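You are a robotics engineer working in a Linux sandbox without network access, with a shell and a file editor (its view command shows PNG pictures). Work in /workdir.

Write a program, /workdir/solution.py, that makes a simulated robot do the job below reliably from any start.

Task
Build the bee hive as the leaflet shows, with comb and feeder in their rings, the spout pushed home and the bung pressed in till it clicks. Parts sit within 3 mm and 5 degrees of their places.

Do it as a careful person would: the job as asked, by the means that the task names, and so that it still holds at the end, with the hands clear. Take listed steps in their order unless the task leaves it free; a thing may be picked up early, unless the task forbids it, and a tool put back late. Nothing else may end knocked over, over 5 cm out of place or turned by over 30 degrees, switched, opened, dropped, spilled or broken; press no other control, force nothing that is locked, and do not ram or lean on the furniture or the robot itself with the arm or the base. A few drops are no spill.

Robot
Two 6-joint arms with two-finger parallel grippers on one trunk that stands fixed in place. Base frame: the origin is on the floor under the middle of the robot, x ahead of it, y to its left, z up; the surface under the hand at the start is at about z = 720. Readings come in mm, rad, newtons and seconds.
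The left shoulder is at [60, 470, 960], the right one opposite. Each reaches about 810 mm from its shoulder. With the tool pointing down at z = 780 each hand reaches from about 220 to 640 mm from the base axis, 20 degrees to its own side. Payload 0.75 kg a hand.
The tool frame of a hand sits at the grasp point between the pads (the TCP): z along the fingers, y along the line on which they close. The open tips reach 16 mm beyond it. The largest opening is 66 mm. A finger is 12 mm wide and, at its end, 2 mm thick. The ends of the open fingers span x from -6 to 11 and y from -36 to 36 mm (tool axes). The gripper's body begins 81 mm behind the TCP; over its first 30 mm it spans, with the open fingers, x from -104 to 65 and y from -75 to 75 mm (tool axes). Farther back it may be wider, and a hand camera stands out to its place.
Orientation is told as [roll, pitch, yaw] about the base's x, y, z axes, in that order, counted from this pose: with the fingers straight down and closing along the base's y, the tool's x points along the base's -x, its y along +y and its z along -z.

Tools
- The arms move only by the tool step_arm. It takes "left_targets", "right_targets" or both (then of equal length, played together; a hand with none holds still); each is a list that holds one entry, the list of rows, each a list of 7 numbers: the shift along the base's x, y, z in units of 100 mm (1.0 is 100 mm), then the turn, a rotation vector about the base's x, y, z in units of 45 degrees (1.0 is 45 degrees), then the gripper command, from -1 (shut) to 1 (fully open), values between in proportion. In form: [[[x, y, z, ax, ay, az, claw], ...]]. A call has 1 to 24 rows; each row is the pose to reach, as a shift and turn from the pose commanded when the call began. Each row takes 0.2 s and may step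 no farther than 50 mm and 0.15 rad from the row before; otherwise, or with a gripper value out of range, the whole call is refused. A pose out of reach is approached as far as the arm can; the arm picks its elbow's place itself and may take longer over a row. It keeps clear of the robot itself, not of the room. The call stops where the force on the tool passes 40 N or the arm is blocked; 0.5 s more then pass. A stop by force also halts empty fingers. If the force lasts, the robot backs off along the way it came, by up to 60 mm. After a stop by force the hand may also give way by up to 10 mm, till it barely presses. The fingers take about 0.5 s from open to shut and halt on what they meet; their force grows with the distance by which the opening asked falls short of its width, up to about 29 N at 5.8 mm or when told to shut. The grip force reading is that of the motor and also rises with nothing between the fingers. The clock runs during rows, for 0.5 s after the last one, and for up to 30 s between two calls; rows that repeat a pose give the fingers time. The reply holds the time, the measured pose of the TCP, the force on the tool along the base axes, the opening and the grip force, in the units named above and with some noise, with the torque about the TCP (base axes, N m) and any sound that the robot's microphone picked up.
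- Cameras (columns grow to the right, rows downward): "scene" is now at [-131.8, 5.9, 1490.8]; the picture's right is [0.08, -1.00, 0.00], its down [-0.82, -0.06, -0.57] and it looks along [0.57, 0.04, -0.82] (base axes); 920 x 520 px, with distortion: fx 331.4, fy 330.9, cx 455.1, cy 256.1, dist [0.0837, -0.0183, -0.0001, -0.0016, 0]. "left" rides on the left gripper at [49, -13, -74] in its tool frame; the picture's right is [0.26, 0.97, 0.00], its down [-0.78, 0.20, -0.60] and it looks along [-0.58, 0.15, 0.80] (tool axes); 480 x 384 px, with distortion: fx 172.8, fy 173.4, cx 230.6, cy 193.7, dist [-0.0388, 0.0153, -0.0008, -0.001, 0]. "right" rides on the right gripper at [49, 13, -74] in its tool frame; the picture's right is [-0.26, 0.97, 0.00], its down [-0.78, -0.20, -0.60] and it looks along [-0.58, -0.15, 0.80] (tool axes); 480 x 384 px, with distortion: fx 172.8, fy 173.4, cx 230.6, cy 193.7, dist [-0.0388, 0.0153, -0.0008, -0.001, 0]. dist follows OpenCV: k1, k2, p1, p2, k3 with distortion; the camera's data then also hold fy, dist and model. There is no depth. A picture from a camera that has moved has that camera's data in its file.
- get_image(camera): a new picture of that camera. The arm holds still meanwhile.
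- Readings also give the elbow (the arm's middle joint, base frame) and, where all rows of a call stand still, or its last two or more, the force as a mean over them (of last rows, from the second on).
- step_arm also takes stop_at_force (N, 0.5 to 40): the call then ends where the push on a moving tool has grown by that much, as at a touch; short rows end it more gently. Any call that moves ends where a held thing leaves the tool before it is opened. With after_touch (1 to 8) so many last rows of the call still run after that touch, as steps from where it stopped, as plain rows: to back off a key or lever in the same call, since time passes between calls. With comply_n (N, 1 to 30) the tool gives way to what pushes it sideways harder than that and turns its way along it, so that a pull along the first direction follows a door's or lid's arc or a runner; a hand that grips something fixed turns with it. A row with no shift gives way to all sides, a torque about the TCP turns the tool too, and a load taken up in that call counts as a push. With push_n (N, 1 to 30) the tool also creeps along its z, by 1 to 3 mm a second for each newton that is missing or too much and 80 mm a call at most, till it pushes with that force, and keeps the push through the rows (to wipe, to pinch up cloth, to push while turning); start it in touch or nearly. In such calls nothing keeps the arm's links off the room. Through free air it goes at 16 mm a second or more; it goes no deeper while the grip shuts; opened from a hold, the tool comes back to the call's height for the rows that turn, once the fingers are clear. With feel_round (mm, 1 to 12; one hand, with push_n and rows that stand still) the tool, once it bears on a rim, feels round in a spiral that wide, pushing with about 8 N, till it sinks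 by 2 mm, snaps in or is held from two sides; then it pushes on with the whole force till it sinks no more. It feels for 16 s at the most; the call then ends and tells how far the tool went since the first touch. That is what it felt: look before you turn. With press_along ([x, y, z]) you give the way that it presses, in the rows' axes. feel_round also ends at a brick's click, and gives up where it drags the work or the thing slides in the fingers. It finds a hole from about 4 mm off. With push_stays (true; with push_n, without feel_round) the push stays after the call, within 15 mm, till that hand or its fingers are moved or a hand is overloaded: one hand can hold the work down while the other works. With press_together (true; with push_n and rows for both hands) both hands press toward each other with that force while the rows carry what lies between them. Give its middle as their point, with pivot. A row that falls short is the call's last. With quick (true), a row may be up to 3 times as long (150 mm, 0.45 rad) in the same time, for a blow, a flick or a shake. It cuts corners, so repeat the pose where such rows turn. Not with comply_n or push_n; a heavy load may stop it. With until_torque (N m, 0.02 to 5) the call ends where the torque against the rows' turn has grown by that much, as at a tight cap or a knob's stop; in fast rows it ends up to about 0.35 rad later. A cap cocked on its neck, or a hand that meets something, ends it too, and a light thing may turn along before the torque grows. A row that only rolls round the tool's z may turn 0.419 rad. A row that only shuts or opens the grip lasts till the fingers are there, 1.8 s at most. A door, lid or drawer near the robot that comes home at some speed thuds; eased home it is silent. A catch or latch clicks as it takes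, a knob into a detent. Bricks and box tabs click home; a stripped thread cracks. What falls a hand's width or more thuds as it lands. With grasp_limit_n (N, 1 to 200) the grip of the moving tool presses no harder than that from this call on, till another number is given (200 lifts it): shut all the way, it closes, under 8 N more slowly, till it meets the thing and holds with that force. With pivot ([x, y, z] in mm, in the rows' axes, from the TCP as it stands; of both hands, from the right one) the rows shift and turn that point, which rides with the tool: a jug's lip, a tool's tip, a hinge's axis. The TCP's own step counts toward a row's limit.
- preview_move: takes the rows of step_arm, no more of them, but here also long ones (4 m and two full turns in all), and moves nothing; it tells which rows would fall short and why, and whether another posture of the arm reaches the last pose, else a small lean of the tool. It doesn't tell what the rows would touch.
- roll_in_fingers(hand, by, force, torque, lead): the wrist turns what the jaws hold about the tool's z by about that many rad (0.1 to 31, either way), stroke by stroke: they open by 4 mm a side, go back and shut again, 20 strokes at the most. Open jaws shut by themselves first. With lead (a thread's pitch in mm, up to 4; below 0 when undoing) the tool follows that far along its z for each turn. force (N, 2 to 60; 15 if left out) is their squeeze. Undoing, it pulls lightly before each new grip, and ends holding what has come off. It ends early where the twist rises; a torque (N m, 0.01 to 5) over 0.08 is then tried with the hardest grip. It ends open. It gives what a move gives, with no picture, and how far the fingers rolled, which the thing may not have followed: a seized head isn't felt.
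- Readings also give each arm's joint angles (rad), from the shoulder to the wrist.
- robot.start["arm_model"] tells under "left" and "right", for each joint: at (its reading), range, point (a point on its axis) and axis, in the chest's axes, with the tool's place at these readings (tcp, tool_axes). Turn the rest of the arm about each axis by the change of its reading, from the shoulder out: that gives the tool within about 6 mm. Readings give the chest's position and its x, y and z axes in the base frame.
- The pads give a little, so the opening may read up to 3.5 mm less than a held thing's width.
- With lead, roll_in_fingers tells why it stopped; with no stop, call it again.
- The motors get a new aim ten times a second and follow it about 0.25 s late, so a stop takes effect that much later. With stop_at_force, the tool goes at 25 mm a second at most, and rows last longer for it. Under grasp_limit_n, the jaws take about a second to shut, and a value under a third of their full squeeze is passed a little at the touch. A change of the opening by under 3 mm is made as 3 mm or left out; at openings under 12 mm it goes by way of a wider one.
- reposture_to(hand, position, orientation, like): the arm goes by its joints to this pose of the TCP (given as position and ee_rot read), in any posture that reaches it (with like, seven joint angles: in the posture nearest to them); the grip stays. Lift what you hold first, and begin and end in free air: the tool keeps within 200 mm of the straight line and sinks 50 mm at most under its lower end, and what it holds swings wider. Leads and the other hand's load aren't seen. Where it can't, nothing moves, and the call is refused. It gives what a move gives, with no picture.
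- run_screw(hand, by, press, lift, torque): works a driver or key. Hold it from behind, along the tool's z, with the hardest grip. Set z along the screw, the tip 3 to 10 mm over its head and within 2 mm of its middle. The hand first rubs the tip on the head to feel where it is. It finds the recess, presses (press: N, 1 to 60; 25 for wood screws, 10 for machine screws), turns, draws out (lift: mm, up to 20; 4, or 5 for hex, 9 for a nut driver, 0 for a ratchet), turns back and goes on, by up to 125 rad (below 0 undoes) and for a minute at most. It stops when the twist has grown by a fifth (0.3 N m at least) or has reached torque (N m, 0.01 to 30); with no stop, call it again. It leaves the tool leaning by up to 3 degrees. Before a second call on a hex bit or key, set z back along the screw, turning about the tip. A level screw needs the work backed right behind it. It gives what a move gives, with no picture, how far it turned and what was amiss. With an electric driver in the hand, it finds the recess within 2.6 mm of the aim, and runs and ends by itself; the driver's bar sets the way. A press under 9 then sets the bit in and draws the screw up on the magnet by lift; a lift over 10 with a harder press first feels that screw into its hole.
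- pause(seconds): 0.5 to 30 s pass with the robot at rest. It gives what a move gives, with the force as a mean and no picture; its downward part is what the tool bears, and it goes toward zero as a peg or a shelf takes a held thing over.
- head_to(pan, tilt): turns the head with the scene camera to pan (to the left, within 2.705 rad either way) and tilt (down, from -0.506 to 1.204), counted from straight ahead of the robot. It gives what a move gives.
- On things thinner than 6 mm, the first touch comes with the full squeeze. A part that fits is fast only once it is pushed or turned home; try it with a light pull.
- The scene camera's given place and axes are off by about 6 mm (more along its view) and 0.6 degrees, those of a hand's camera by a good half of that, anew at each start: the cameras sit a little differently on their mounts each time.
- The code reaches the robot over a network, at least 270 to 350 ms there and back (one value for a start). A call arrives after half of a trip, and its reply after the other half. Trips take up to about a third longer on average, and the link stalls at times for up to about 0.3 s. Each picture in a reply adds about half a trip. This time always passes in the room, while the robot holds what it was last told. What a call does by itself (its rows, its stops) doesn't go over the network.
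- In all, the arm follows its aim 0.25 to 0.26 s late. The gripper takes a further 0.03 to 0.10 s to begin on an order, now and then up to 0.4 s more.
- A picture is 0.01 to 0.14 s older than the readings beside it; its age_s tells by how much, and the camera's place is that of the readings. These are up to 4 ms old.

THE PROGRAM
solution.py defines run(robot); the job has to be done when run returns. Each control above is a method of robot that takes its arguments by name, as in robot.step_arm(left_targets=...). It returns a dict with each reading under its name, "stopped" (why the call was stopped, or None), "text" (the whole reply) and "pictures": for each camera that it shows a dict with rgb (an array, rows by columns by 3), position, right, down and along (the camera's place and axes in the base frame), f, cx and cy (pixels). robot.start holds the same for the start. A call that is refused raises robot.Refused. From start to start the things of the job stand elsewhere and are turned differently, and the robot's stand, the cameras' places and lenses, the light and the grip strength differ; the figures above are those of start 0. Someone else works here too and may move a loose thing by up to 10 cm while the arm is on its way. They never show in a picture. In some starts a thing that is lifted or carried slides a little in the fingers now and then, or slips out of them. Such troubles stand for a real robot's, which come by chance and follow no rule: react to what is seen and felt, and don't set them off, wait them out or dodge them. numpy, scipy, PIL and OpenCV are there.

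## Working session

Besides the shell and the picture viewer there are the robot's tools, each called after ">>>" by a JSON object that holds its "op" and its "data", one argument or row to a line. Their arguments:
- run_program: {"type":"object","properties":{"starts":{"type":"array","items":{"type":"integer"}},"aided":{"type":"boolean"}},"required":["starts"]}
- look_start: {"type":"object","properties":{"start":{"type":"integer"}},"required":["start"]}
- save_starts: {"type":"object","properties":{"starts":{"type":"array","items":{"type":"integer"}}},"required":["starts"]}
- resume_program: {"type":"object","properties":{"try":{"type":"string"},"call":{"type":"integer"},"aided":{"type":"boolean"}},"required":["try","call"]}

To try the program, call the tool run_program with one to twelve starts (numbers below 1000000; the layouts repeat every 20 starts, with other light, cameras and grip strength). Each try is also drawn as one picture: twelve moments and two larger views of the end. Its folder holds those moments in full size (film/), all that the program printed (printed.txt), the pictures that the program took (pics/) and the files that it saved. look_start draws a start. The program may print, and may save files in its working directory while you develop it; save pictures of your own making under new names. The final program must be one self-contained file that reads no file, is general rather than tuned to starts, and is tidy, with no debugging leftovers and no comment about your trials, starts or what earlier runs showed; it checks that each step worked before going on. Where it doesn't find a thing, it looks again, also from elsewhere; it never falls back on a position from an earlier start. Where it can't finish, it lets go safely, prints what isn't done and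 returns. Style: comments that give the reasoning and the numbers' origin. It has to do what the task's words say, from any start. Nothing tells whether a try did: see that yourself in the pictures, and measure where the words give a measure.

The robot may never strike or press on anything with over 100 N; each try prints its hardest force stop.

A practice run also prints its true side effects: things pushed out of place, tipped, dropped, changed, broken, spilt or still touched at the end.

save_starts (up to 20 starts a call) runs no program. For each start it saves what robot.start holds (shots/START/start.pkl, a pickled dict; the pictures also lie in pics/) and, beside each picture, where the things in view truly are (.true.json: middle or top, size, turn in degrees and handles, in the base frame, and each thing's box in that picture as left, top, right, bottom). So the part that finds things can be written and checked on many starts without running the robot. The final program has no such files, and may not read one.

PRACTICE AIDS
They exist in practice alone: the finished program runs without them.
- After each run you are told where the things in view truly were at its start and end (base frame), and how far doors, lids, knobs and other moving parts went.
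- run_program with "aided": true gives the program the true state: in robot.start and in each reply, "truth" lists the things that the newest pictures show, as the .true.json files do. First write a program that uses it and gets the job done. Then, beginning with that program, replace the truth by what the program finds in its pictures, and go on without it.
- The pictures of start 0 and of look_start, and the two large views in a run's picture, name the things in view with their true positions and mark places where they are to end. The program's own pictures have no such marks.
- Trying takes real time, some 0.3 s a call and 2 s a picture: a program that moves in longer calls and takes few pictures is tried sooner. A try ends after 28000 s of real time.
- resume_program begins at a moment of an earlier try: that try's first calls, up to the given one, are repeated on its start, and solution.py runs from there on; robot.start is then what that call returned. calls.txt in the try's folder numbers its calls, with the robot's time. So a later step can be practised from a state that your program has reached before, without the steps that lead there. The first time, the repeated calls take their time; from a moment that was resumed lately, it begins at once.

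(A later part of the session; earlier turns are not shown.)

>>> {"op": "run_program", "data": {
  "starts": [390,391,392,393,394,395,396,397,398,399],
  "aided": true
}}

```text
start 390: the program ran to its end; ended at 1046 s after 509 calls; force stops 0; side effects: none; picture: runs/049_start390/film.png
truly, at the start (base frame, mm): hive floor middle [489.0, -1.0, 738.0], turned 86.0 degrees; wax comb middle [578.0, 329.0, 744.0], turned 156.0 degrees; blue brood frame middle [410.0, 319.0, 763.0], turned 11.0 degrees; entrance spout middle [400.0, 194.0, 739.0], turned -90.0 degrees; green riser frame middle [523.0, 153.0, 756.0], turned -180.0 degrees; yellow honey frame middle [565.0, -234.0, 753.0], turned -88.0 degrees; yellow honey frame middle [379.0, -440.0, 753.0], turned 86.0 degrees; orange feeder middle [326.0, -67.0, 734.0], turned -73.0 degrees; hive lid middle [570.0, -394.0, 744.0], turned -88.0 degrees; cork bung middle [382.0, -186.0, 742.0], turned 116.0 degrees; brood board middle [487.0, 269.0, 735.0], turned -90.0 degrees; honey board middle [492.0, -316.0, 735.0], turned -88.0 degrees
truly, at the end (base frame, mm): hive floor middle [399.0, -11.0, 738.0], turned -145.0 degrees; blue brood frame middle [407.0, -23.0, 781.0], turned -145.0 degrees; entrance spout middle [368.0, 33.0, 768.0], turned -145.0 degrees; green riser frame middle [407.0, -23.0, 834.0], turned -145.0 degrees; yellow honey frame middle [407.0, -23.0, 876.0], turned -146.0 degrees; yellow honey frame middle [406.0, -23.0, 916.0], turned -146.0 degrees; hive lid middle [406.0, -22.0, 947.0], turned 34.0 degrees; cork bung middle [406.0, -22.0, 949.0], turned 76.0 degrees; corn mill crank middle [510.0, -729.0, 905.0], turned to -0.0 degrees (shut 0.0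, open 360.0)
truly, parts that move: corn mill crank turns from 0 (shut) to 360 (open) degrees: -0 at the start, -0 to -0 on the way, -0 at the end
Setback: the first yellow frame is not where it was
The hive is built.
real 1432 s, cpu 123 s, calls 509 | [508]   miss bung [-0.1  0.2 -0.3] 0.43

start 391: the program ran to its end; ended at 1015 s after 501 calls; force stops 0; side effects: none; picture: runs/049_start391/film.png
truly, at the start (base frame, mm): hive floor middle [549.0, -8.0, 738.0], turned 87.0 degrees; wax comb middle [591.0, 303.0, 744.0], turned 57.0 degrees; blue brood frame middle [536.0, 427.0, 761.0], turned -85.0 degrees; entrance spout middle [422.0, 162.0, 739.0], turned -85.0 degrees; green riser frame middle [584.0, 171.0, 756.0], turned -85.0 degrees; yellow honey frame middle [506.0, -248.0, 753.0], turned 179.0 degrees; yellow honey frame middle [413.0, -402.0, 753.0], turned -88.0 degrees; orange feeder middle [417.0, -86.0, 734.0], turned 120.0 degrees; hive lid middle [572.0, -489.0, 742.0], turned -10.0 degrees; cork bung middle [636.0, -128.0, 734.0], turned 94.0 degrees; brood board middle [502.0, 244.0, 735.0], turned -85.0 degrees; honey board middle [494.0, -320.0, 735.0], turned -88.0 degrees
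truly, at the end (base frame, mm): hive floor middle [416.0, -29.0, 738.0], turned -149.0 degrees; blue brood frame middle [423.0, -42.0, 781.0], turned -149.0 degrees; entrance spout middle [388.0, 17.0, 768.0], turned -149.0 degrees; green riser frame middle [422.0, -42.0, 834.0], turned -149.0 degrees; yellow honey frame middle [422.0, -42.0, 916.0], turned -150.0 degrees; yellow honey frame middle [422.0, -42.0, 876.0], turned 31.0 degrees; hive lid middle [423.0, -42.0, 947.0], turned 30.0 degrees; cork bung middle [423.0, -42.0, 949.0], turned 93.0 degrees; corn mill crank middle [510.0, -729.0, 905.0], turned to -0.0 degrees (shut 0.0, open 360.0)
truly, parts that move: corn mill crank turns from 0 (shut) to 360 (open) degrees: -0 at the start, -0 to -0 on the way, -0 at the end
Setback: the right arm stopped in row 24 (right hand): the held thing left the tool; the commanded pose is now the measured one
The hive is built.
real 1393 s, cpu 112 s, calls 501 | [500]   miss bung [ 0.1  0.1 -0.6] 0.23

start 392: the program ran to its end; ended at 1094 s after 517 calls; force stops 0; side effects: none; picture: runs/049_start392/film.png
truly, at the start (base frame, mm): hive floor middle [553.0, -52.0, 738.0], turned -80.0 degrees; wax comb middle [628.0, 258.0, 744.0], turned 99.0 degrees; blue brood frame middle [412.0, 363.0, 762.0], turned 93.0 degrees; entrance spout middle [425.0, 120.0, 739.0], turned -91.0 degrees; green riser frame middle [587.0, 113.0, 756.0], turned -91.0 degrees; yellow honey frame middle [402.0, -293.0, 753.0], turned 161.0 degrees; yellow honey frame middle [398.0, -559.0, 753.0], turned 87.0 degrees; orange feeder middle [366.0, -121.0, 734.0], turned 28.0 degrees; hive lid middle [563.0, -482.0, 744.0], turned -90.0 degrees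; cork bung middle [565.0, -191.0, 734.0], turned -162.0 degrees; brood board middle [513.0, 194.0, 735.0], turned -91.0 degrees; honey board middle [487.0, -403.0, 735.0], turned -90.0 degrees
truly, at the end (base frame, mm): hive floor middle [411.0, -100.0, 738.0], turned -152.0 degrees; blue brood frame middle [418.0, -113.0, 781.0], turned -152.0 degrees; entrance spout middle [386.0, -53.0, 768.0], turned -152.0 degrees; green riser frame middle [419.0, -114.0, 834.0], turned -152.0 degrees; yellow honey frame middle [419.0, -114.0, 876.0], turned -152.0 degrees; yellow honey frame middle [419.0, -115.0, 916.0], turned -152.0 degrees; hive lid middle [418.0, -115.0, 947.0], turned 28.0 degrees; cork bung middle [418.0, -115.0, 949.0], turned 158.0 degrees; corn mill crank middle [510.0, -779.0, 905.0], turned to -0.0 degrees (shut 0.0, open 360.0); honey board middle [487.0, -403.0, 735.0], turned -90.0 degrees
truly, parts that move: corn mill crank turns from 0 (shut) to 360 (open) degrees: -0 at the start, -0 to -0 on the way, -0 at the end
The hive is built.
real 1481 s, cpu 114 s, calls 517 | [516]   miss bung [-0.   0.  -0.3] 0.06

start 393: the program ran to its end; ended at 1009 s after 474 calls; force stops 0; side effects: none; picture: runs/049_start393/film.png
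truly, at the start (base frame, mm): hive floor middle [413.0, -176.0, 738.0], turned 90.0 degrees; wax comb middle [523.0, 247.0, 744.0], turned -92.0 degrees; blue brood frame middle [341.0, 245.0, 763.0], turned -70.0 degrees; entrance spout middle [364.0, 49.0, 739.0], turned -88.0 degrees; green riser frame middle [526.0, 50.0, 756.0], turned -88.0 degrees; yellow honey frame middle [494.0, -349.0, 753.0], turned -84.0 degrees; yellow honey frame middle [351.0, -580.0, 753.0], turned 119.0 degrees; orange feeder middle [389.0, -382.0, 742.0], turned -119.0 degrees; hive lid middle [511.0, -508.0, 744.0], turned -84.0 degrees; cork bung middle [297.0, -143.0, 734.0], turned 76.0 degrees; brood board middle [449.0, 127.0, 735.0], turned -88.0 degrees; honey board middle [428.0, -436.0, 735.0], turned -84.0 degrees
truly, at the end (base frame, mm): hive floor middle [350.0, -140.0, 738.0], turned -147.0 degrees; blue brood frame middle [358.0, -154.0, 781.0], turned -147.0 degrees; entrance spout middle [321.0, -96.0, 768.0], turned -147.0 degrees; green riser frame middle [358.0, -154.0, 834.0], turned -147.0 degrees; yellow honey frame middle [357.0, -155.0, 916.0], turned 33.0 degrees; yellow honey frame middle [357.0, -154.0, 876.0], turned -147.0 degrees; hive lid middle [357.0, -154.0, 947.0], turned 33.0 degrees; cork bung middle [357.0, -154.0, 949.0], turned 76.0 degrees; honey board middle [428.0, -436.0, 735.0], turned -84.0 degrees; corn mill crank middle [460.0, -829.0, 905.0], turned to -0.0 degrees (shut 0.0, open 360.0)
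truly, parts that move: corn mill crank turns from 0 (shut) to 360 (open) degrees: -0 at the start, -0 to -0 on the way, -0 at the end
The hive is built.
real 1336 s, cpu 108 s, calls 474 | [473]   miss bung [-0.1  0.1 -0.6] 0.13

start 394: the program ran to its end; ended at 1083 s after 511 calls; force stops 0; side effects: none; picture: runs/049_start394/film.png
truly, at the start (base frame, mm): hive floor middle [511.0, 11.0, 738.0], turned 142.0 degrees; wax comb middle [615.0, 410.0, 744.0], turned -91.0 degrees; blue brood frame middle [491.0, 430.0, 763.0], turned 74.0 degrees; entrance spout middle [450.0, 258.0, 739.0], turned -91.0 degrees; green riser frame middle [605.0, 220.0, 756.0], turned 85.0 degrees; yellow honey frame middle [492.0, -217.0, 753.0], turned -36.0 degrees; yellow honey frame middle [431.0, -408.0, 753.0], turned -139.0 degrees; orange feeder middle [373.0, 30.0, 734.0], turned 90.0 degrees; hive lid middle [625.0, -426.0, 743.0], turned 11.0 degrees; cork bung middle [374.0, 86.0, 734.0], turned 54.0 degrees; honey board middle [545.0, -265.0, 735.0], turned -90.0 degrees; brood board middle [539.0, 332.0, 735.0], turned -91.0 degrees
truly, at the end (base frame, mm): hive floor middle [454.0, 39.0, 738.0], turned -145.0 degrees; blue brood frame middle [462.0, 27.0, 781.0], turned -145.0 degrees; entrance spout middle [423.0, 83.0, 768.0], turned -145.0 degrees; green riser frame middle [463.0, 26.0, 834.0], turned 35.0 degrees; yellow honey frame middle [463.0, 26.0, 876.0], turned 35.0 degrees; yellow honey frame middle [463.0, 26.0, 916.0], turned 35.0 degrees; hive lid middle [463.0, 26.0, 947.0], turned 35.0 degrees; cork bung middle [463.0, 26.0, 949.0], turned 94.0 degrees; corn mill crank middle [560.0, -679.0, 905.0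], turned to -0.0 degrees (shut 0.0, open 360.0)
truly, parts that move: corn mill crank turns from 0 (shut) to 360 (open) degrees: -0 at the start, -0 to -0 on the way, -0 at the end
The hive is built.
real 1495 s, cpu 127 s, calls 511 | [510]   miss bung [ 0.1 -0.  -0. ] 0.66

start 395: the program ran to its end; ended at 1139 s after 526 calls; force stops 0; side effects: none; picture: runs/049_start395/film.png
truly, at the start (base frame, mm): hive floor middle [487.0, -39.0, 738.0], turned 60.0 degrees; wax comb middle [596.0, 345.0, 744.0], turned 102.0 degrees; blue brood frame middle [377.0, 354.0, 763.0], turned 82.0 degrees; entrance spout middle [413.0, 171.0, 739.0], turned -95.0 degrees; green riser frame middle [534.0, 182.0, 756.0], turned -71.0 degrees; yellow honey frame middle [569.0, -243.0, 753.0], turned -91.0 degrees; yellow honey frame middle [370.0, -353.0, 753.0], turned -20.0 degrees; orange feeder middle [368.0, -225.0, 742.0], turned 84.0 degrees; hive lid middle [566.0, -403.0, 744.0], turned -91.0 degrees; cork bung middle [343.0, -134.0, 734.0], turned -167.0 degrees; brood board middle [505.0, 239.0, 735.0], turned -95.0 degrees; honey board middle [493.0, -322.0, 735.0], turned -91.0 degrees
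truly, at the end (base frame, mm): hive floor middle [413.0, -30.0, 738.0], turned -152.0 degrees; blue brood frame middle [420.0, -43.0, 781.0], turned -152.0 degrees; entrance spout middle [388.0, 18.0, 768.0], turned -152.0 degrees; green riser frame middle [420.0, -42.0, 834.0], turned -152.0 degrees; yellow honey frame middle [420.0, -42.0, 876.0], turned 27.0 degrees; yellow honey frame middle [420.0, -42.0, 916.0], turned 27.0 degrees; hive lid middle [421.0, -42.0, 947.0], turned 27.0 degrees; cork bung middle [421.0, -42.0, 949.0], turned 153.0 degrees; corn mill crank middle [510.0, -729.0, 905.0], turned to -0.0 degrees (shut 0.0, open 360.0); honey board middle [493.0, -322.0, 735.0], turned -91.0 degrees
truly, parts that move: corn mill crank turns from 0 (shut) to 360 (open) degrees: -0 at the start, -0 to -0 on the way, -0 at the end
The hive is built.
real 1521 s, cpu 159 s, calls 526 | [525]   miss bung [ 0.1  0.  -0.6] 0.18

start 396: the program ran to its end; ended at 1181 s after 311 calls; force stops 0; side effects: none; picture: runs/049_start396/film.png
truly, at the start (base frame, mm): hive floor middle [542.0, 76.0, 738.0], turned -97.0 degrees; wax comb middle [585.0, 377.0, 744.0], turned 110.0 degrees; blue brood frame middle [462.0, 426.0, 763.0], turned 6.0 degrees; entrance spout middle [382.0, 264.0, 739.0], turned -95.0 degrees; green riser frame middle [497.0, 267.0, 756.0], turned 84.0 degrees; yellow honey frame middle [563.0, -100.0, 753.0], turned 157.0 degrees; yellow honey frame middle [390.0, -316.0, 753.0], turned -94.0 degrees; orange feeder middle [415.0, -164.0, 742.0], turned 168.0 degrees; hive lid middle [589.0, -348.0, 742.0], turned -168.0 degrees; cork bung middle [306.0, -128.0, 734.0], turned -55.0 degrees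; honey board middle [505.0, -175.0, 735.0], turned -92.0 degrees; brood board middle [475.0, 331.0, 735.0], turned -95.0 degrees
truly, at the end (base frame, mm): hive floor middle [403.0, 88.0, 738.0], turned -130.0 degrees; wax comb middle [416.0, 76.0, 762.0], turned 91.0 degrees; blue brood frame middle [466.0, 408.0, 784.0], turned 6.0 degrees; entrance spout middle [381.0, 267.0, 739.0], turned -96.0 degrees; green riser frame middle [497.0, 268.0, 756.0], turned 83.0 degrees; yellow honey frame middle [563.0, -100.0, 753.0], turned 157.0 degrees; yellow honey frame middle [390.0, -316.0, 753.0], turned -94.0 degrees; orange feeder middle [415.0, -164.0, 742.0], turned 168.0 degrees; hive lid middle [589.0, -348.0, 742.0], turned -168.0 degrees; cork bung middle [306.0, -128.0, 734.0], turned -55.0 degrees; corn mill crank middle [510.0, -629.0, 905.0], turned to -0.0 degrees (shut 0.0, open 360.0); brood board middle [475.0, 333.0, 735.0], turned -96.0 degrees
truly, parts that move: corn mill crank turns from 0 (shut) to 360 (open) degrees: -0 at the start, -0 to -0 on the way, -0 at the end
Setback: the left arm stopped in row 14 (left hand): the held thing left the tool; the commanded pose is now the measured one
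Setback: the left arm stopped in row 6 (left hand): the held thing left the tool; the commanded pose is now the measured one
Setback: the blue frame is nowhere to be seen
Setback: the blue frame is nowhere to be seen
Setback: the blue frame is nowhere to be seen
Setback: the blue frame is nowhere to be seen
Setback: the blue frame is nowhere to be seen
Not done: the blue frame, the spout, the green frame, the first yellow frame, the second yellow frame, the feeder, the lid, the bung
real 1456 s, cpu 494 s, calls 311 | [311] SETBACK the blue frame is nowhere to be seen

start 397: the program ran to its end; ended at 1026 s after 484 calls; force stops 0; side effects: none; picture: runs/049_start397/film.png
truly, at the start (base frame, mm): hive floor middle [507.0, -79.0, 738.0], turned 89.0 degrees; wax comb middle [578.0, 233.0, 744.0], turned -5.0 degrees; blue brood frame middle [472.0, 339.0, 763.0], turned 2.0 degrees; entrance spout middle [387.0, 139.0, 739.0], turned -97.0 degrees; green riser frame middle [494.0, 92.0, 756.0], turned -103.0 degrees; yellow honey frame middle [566.0, -299.0, 753.0], turned -90.0 degrees; yellow honey frame middle [386.0, -448.0, 753.0], turned -38.0 degrees; orange feeder middle [646.0, -158.0, 734.0], turned 102.0 degrees; hive lid middle [567.0, -459.0, 744.0], turned -90.0 degrees; cork bung middle [447.0, -191.0, 734.0], turned 49.0 degrees; honey board middle [492.0, -379.0, 735.0], turned -90.0 degrees; brood board middle [482.0, 204.0, 735.0], turned -97.0 degrees
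truly, at the end (base frame, mm): hive floor middle [398.0, -77.0, 738.0], turned -149.0 degrees; blue brood frame middle [406.0, -90.0, 781.0], turned -149.0 degrees; entrance spout middle [371.0, -31.0, 768.0], turned -149.0 degrees; green riser frame middle [406.0, -90.0, 834.0], turned -149.0 degrees; yellow honey frame middle [408.0, -90.0, 916.0], turned -149.0 degrees; yellow honey frame middle [407.0, -90.0, 876.0], turned 31.0 degrees; hive lid middle [408.0, -90.0, 947.0], turned 31.0 degrees; cork bung middle [408.0, -90.0, 949.0], turned 12.0 degrees; corn mill crank middle [510.0, -779.0, 905.0], turned to -0.0 degrees (shut 0.0, open 360.0); honey board middle [492.0, -379.0, 735.0], turned -90.0 degrees
truly, parts that move: corn mill crank turns from 0 (shut) to 360 (open) degrees: -0 at the start, -0 to -0 on the way, -0 at the end
Setback: the second yellow frame is not where it was
The hive is built.
real 1427 s, cpu 120 s, calls 484 | [483]   miss bung [ 0.   0.  -0.4] 0.14

start 398: the program ran to its end; ended at 1134 s after 546 calls; force stops 0; side effects: none; picture: runs/049_start398/film.png
truly, at the start (base frame, mm): hive floor middle [420.0, -157.0, 738.0], turned 106.0 degrees; wax comb middle [541.0, 239.0, 744.0], turned 83.0 degrees; blue brood frame middle [408.0, 266.0, 763.0], turned 56.0 degrees; entrance spout middle [341.0, 70.0, 739.0], turned -99.0 degrees; green riser frame middle [475.0, 32.0, 756.0], turned -1.0 degrees; yellow honey frame middle [507.0, -369.0, 753.0], turned -91.0 degrees; yellow honey frame middle [347.0, -592.0, 753.0], turned -164.0 degrees; orange feeder middle [296.0, -337.0, 742.0], turned -108.0 degrees; hive lid middle [504.0, -529.0, 744.0], turned -91.0 degrees; cork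 bung middle [581.0, -207.0, 734.0], turned -175.0 degrees; brood board middle [439.0, 130.0, 735.0], turned -99.0 degrees; honey board middle [430.0, -447.0, 735.0], turned -91.0 degrees
truly, at the end (base frame, mm): hive floor middle [359.0, -175.0, 738.0], turned -152.0 degrees; blue brood frame middle [366.0, -189.0, 781.0], turned -151.0 degrees; entrance spout middle [333.0, -129.0, 768.0], turned -151.0 degrees; green riser frame middle [366.0, -189.0, 834.0], turned -151.0 degrees; yellow honey frame middle [367.0, -190.0, 916.0], turned -152.0 degrees; yellow honey frame middle [367.0, -189.0, 876.0], turned -152.0 degrees; hive lid middle [366.0, -189.0, 947.0], turned 28.0 degrees; cork bung middle [366.0, -189.0, 949.0], turned 166.0 degrees; honey board middle [430.0, -447.0, 735.0], turned -91.0 degrees; corn mill crank middle [460.0, -829.0, 905.0], turned to -0.0 degrees (shut 0.0, open 360.0)
truly, parts that move: corn mill crank turns from 0 (shut) to 360 (open) degrees: -0 at the start, -0 to -0 on the way, -0 at the end
Setback: the right arm stopped in row 9 (right hand): the held thing left the tool; the commanded pose is now the measured one
Setback: the right arm stopped in row 5 (right hand): the held thing left the tool; the commanded pose is now the measured one
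The hive is built.
real 1493 s, cpu 119 s, calls 546 | [545]   miss bung [-0.1  0.2 -0.3] 0.16

start 399: the program ran to its end; ended at 1083 s after 506 calls; force stops 0; side effects: none; picture: runs/049_start399/film.png
truly, at the start (base frame, mm): hive floor middle [541.0, 11.0, 738.0], turned 91.0 degrees; wax comb middle [598.0, 307.0, 744.0], turned -166.0 degrees; blue brood frame middle [427.0, 382.0, 763.0], turned -18.0 degrees; entrance spout middle [399.0, 187.0, 739.0], turned -93.0 degrees; green riser frame middle [561.0, 174.0, 756.0], turned -93.0 degrees; yellow honey frame middle [570.0, -235.0, 753.0], turned -90.0 degrees; yellow honey frame middle [382.0, -481.0, 752.0], turned 134.0 degrees; orange feeder middle [423.0, -94.0, 734.0], turned 43.0 degrees; hive lid middle [569.0, -420.0, 744.0], turned -179.0 degrees; cork bung middle [587.0, -97.0, 734.0], turned 142.0 degrees; honey board middle [495.0, -315.0, 735.0], turned -90.0 degrees; brood board middle [490.0, 257.0, 735.0], turned -93.0 degrees
truly, at the end (base frame, mm): hive floor middle [405.0, -21.0, 738.0], turned -146.0 degrees; blue brood frame middle [413.0, -34.0, 781.0], turned -146.0 degrees; entrance spout middle [375.0, 23.0, 768.0], turned -146.0 degrees; green riser frame middle [413.0, -35.0, 834.0], turned -146.0 degrees; yellow honey frame middle [414.0, -35.0, 876.0], turned -146.0 degrees; yellow honey frame middle [414.0, -35.0, 916.0], turned -146.0 degrees; hive lid middle [414.0, -36.0, 947.0], turned -146.0 degrees; cork bung middle [414.0, -36.0, 949.0], turned 141.0 degrees; corn mill crank middle [510.0, -729.0, 905.0], turned to -0.0 degrees (shut 0.0, open 360.0); honey board middle [495.0, -315.0, 735.0], turned -90.0 degrees
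truly, parts that move: corn mill crank turns from 0 (shut) to 360 (open) degrees: -0 at the start, -0 to -0 on the way, -0 at the end
The hive is built.
real 1446 s, cpu 138 s, calls 506 | [505]   miss bung [ 0.  -0.1 -0.5] 0.27
```

```bash
cd /workdir; ls; ls dev; diff -r src src_037 | head -80
```

```text
dev
pics
runs
shots
solution.py
src
src_022
src_024
src_025
src_026
src_027
src_028
src_029
src_030
src_031
src_032
src_033
src_034
src_035
src_036
src_037
start0
all.py
bot.py
built.py
c1.py
c2.py
c2.sh
cal007.pkl
cov.py
cov2.py
d1.py
d10.py
d2.py
d3.py
d4.py
d5.py
d6.py
d7.py
d8.py
d9.py
drops.py
e1.py
e1_005_start3.pkl
e1_005_start7.pkl
e2.py
e3.py
ed.py
f1.py
f2.py
f3.py
f4.py
feat.pkl
final_046.py
fits_0.pkl
fits_1.pkl
fs.py
g1.pkl
g1.py
g2.pkl
g2.py
g3.py
g4.py
g5.py
g6.py
g7.py
h1.py
h2.py
h3.py
h4.py
i1
i2
k1.py
k10.py
k11.py
k12.py
k13.py
k14.py
k15.py
k16.py
k17.py
k18.py
k19.py
k2.py
k20.py
k21.py
k22.py
k22_0.txt
k23.py
k24.py
k25.py
k26.py
k27.py
k28.py
k29.py
k3.py
k30.py
k30.txt
k30b.txt
k31.py
k32.py
k33.py
k34.py
k35.py
k36.py
k37.py
k38.py
k39.pkl
k39.py
k4.py
k40.py
k41.py
k42.py
k43.py
k44.py
k45.py
k46.py
k46_0.pkl
k46_1.pkl
k47.py
k48.py
k49.py
k5.py
k50.py
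k51.py
k52.py
k53.py
k54.py
k55.py
k55h.py
k56.py
k57.py
k58.py
k59.py
k6.py
k60.py
k61.py
k62.py
k63.py
k7.py
k8.py
k9.py
kin.py
lag.pkl
lib.py
m0.png
m1.py
m12.png
m16.png
m2.py
m3.py
m4.png
m4.py
m5.py
m6.pkl
m6.py
m7.py
m8.pkl
m8.png
m8.py
m9.py
mk.py
mock.py
mock.sh
mont.py
n.sh
o1
o2
o3
o4
p2.py
p3.py
p4.py
p5.py
p6.py
plot.py
probe_lib.py
rp.py
rq.py
s1.py
s2.py
s3.py
sb.sh
show.py
t.py
t2.py
t3.py
v.png
v1.png
v2.png
vis0.py
wrap.py
x1.py
x2.py
x3.py
x4.py
x5.py
diff -r src/g_job.py src_037/g_job.py
768,782d767
<     def centre(self, side, name):
<         """Holds a part just clear of the bottom and brings it to the middle of its ring.
< 
<         Each camera measures best across its view, so both look. Together they err by some 0.5 mm.
<         """
<         self.see(side, name)
<         for _ in range(3):
<             self.settle(side, self.tool_at(name, 1.5), self.world.pose(name)[:3, 3], (0.35, 0.35, 1.2))
<             self.world.slip(name, 0.5)
<             self.world.slip('floor', 0.5)
<             for hand in SIDES:
<                 self.see(hand, name)
<             if norm(self.to_go(name)[:2]) < 0.6:
<                 return
< 
983,984d967
<             if name == 'feeder':        # its ring's 1.5 mm of play would add to the 2 mm of the pegs below
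<                 self.centre(side, name)
```

```bash
cd /workdir/dev; cat m9.py; echo ------; cat x5.py; echo -----; cat n.sh; echo ----; cat lib.py
```

```text
"""the feeder in its ring: estimate after each picture (world of the next track) against truth"""
from lib import *
for d in sorted(glob.glob('/workdir/runs/%s*/log.pkl'%sys.argv[1])):
    log=pickle.load(open(d,'rb')); step=None; out=[]; tr=None; pend=None
    for e in log:
        if e['kind']=='state': step=e['step']
        if step not in (9,10): continue
        if e['kind'] in('track','state') and pend and (e['kind']=='state' or e['n']!=pend[0]):
            pass
        if e['kind']=='call' and e['rep'].get('truth') and e['f']=='get_image':
            f=[t for t in e['rep']['truth'] if t['name']=='orange feeder']; y=[t for t in e['rep']['truth'] if t['name']=='yellow honey frame' and t['centre'][2]>900]
            if f and y and abs(f[0]['centre'][2]-910)<3 and step==9: out.append('%d t%s tilt%d'%(e['n'],np.subtract(f[0]['centre'],y[0]['centre'])[:2].astype(int).tolist(),f[0]['tilt']))
        if e['kind']=='track' and e['name']=='feeder' and step==9 and e['ok']:
            w=World(); w.__dict__=pickle.loads(e['world'])
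            if 'second yellow frame' in w.local and w.pose('feeder')[2,3]<900 and w.pose('feeder')[2,3]>880:
                o=(w.pose('feeder')-w.pose('second yellow frame'))[:2,3]; out.append('(%.1f %.1f)%s'%(*o,'h' if w.parent['feeder'] in SIDES else ''))
        if e['kind']=='state' and step==10:
            w=World(); w.__dict__=pickle.loads(e['state'])['world']; out.append('end (%.1f %.1f)'%tuple((w.pose('feeder')-w.pose('second yellow frame'))[:2,3])); break
    print(d.split('/')[3][-3:],' '.join(out))
------

# ======== practice only: places the feeder four times
_place0 = Job.place
def _place(self, name):
    _place0(self, name)
    for _ in range(3 * (name == 'feeder')):
        self.built.remove(name); self.world.attach(name, None, spread(1, 1)); note('AGAIN')
        side = self.fetch(name); self.lower(side, name); self.centre(side, name); self.release(side, name); self.confirm(name)
Job.place = _place
_centre0 = Job.centre
def _centre(self, side, name):
    note('CENTRE'); _centre0(self, side, name); note('CENTRED')
Job.centre = _centre
-----
#!/bin/bash
# n.sh RUN [a b] [all]: notes without the successful tracks
f=$(ls -d /workdir/runs/$1*)/notes.txt
if [ "$4" = all ]; then grep -v " scene " $f; else grep -v "track scene" $f | grep -v "track.* ok " | grep -v "settle.*True" | grep -v "FAIL met 0.00"; fi | awk -F'[][]' -v a=${2:-0} -v b=${3:-9999} '$2>=a && $2<=b' | sed 's/ r \[0. 0. 0.\] \[0. 0. 0.\]//' | cut -c1-150
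----
import glob,pickle,json,os,sys,time
src=''.join(open(f).read() for f in sorted(glob.glob('/workdir/src/[a-z]_*.py')))
open('/workdir/dev/built.py','w').write(src)
from built import *
from show import grid as montage
np.set_printoptions(precision=2,suppress=True,linewidth=170)
NAMES={'hive lid':'lid','blue brood frame':'blue frame','green riser frame':'green frame','yellow honey frame':'first yellow frame','hive floor':'floor','brood board':'first board','honey board':'second board','wax comb':'comb','orange feeder':'feeder','entrance spout':'spout','cork bung':'bung'}
def true_poses(things):
    out={}
    for t in things:
        n=NAMES.get(t['name'])
        if n is None: continue
        if n in out: n='second yellow frame'
        T=pose(p=t['centre'])@turn(Z,t['yaw'])
        if n=='spout': T=T@turn(X,90)@turn(Z,90)@shift(0,0,-22)
        else: T=T@shift(0,15 if n=='floor' else 0,-t['size'][2]/2)
        out[n]=T
    return out
def shot(s):
    st=pickle.load(open(f'/workdir/shots/{s}/start.pkl','rb'))
    return st,true_poses(json.load(open(f'/workdir/shots/{s}/pics/000_scene.true.json'))['things'])
def overlay(pic,items,s=2,im=None):
    im=cv2.resize(pic.rgb[:,:,::-1].astype(np.uint8),None,fx=s,fy=s,interpolation=cv2.INTER_CUBIC) if im is None else im
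    for sight,T in items:
        for u in pic.pixels(apply(T,sight.edges(T)[0][:,:3])): cv2.circle(im,tuple(int(round(a*8)) for a in (u+.5)*s-.5),6,(0,255,0),-1,cv2.LINE_AA,3)
    return im
def read_pose(rep,side):
    r,p,y=rep[side+'_ee_rot']; return pose(rot(Z*y)@rot(Y*p)@rot(X*r),rep[side+'_position'])@DOWN
def world_of(st):
    w=World()
    for side in SIDES:
        T=read_pose(st,side); w.read(side,inverse(side,T)); w.opening[side]=st[side+'_opening']
        w.put(side+' camera',side,inv(T)@Picture(side,st['pictures'][side]).told,spread(3,.35))
    return w
class Run:
    def __init__(s,run):
        s.dir=sorted(glob.glob(f'/workdir/runs/{run}*'))[0]; s.log=pickle.load(open(s.dir+'/log.pkl','rb'))
        calls=[e for e in s.log if e['kind']=='call' and 'pic' in e]
        files=[f for f in sorted(glob.glob(s.dir+'/pics/*.png'),key=lambda f:int(os.path.basename(f).split('_')[0])) if not os.path.basename(f).startswith('000_')]
        files=files[len(files)-len(calls):]
        s.pics={e['n']:(e,f) for e,f in zip(calls,files)}
        s.tracks=[e for e in s.log if e['kind']=='track']
    def pic(s,n):
        e,f=s.pics[n]; p=Picture(e['kw']['camera'],dict(e['pic'],rgb=cv2.imread(f)[:,:,::-1])); n0=min(k for k,(e2,_) in s.pics.items() if e2['kw']['camera']==p.camera); p.prepare(None if n==n0 else s.pic(n0).cast); return p
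    def world(s,e):
        w=World(); w.__dict__=pickle.loads(e['world']); return w
def crop(im,uv,s,size=400):
    c=(uv.min(0)+uv.max(0))/2*s; h=max((uv.max(0)-uv.min(0)).max()*s*.6,70)
    M=np.array([[size/2/h,0,size/2-c[0]*size/2/h],[0,size/2/h,size/2-c[1]*size/2/h]])
    return cv2.warpAffine(im,M,(size,size),flags=cv2.INTER_AREA)
def job_at(run,step,k=0):
    R=Run(run); e=[e for e in R.log if e['kind']=='state' and e['step']==step][k]
    d=pickle.loads(e['state']); j=Job.__new__(Job); w=World(); w.__dict__=d.pop('world'); j.__dict__.update(d); j.world=w; j.shunned=[]; j.barred=[]; j.__dict__.setdefault('casts',{}); return j
```

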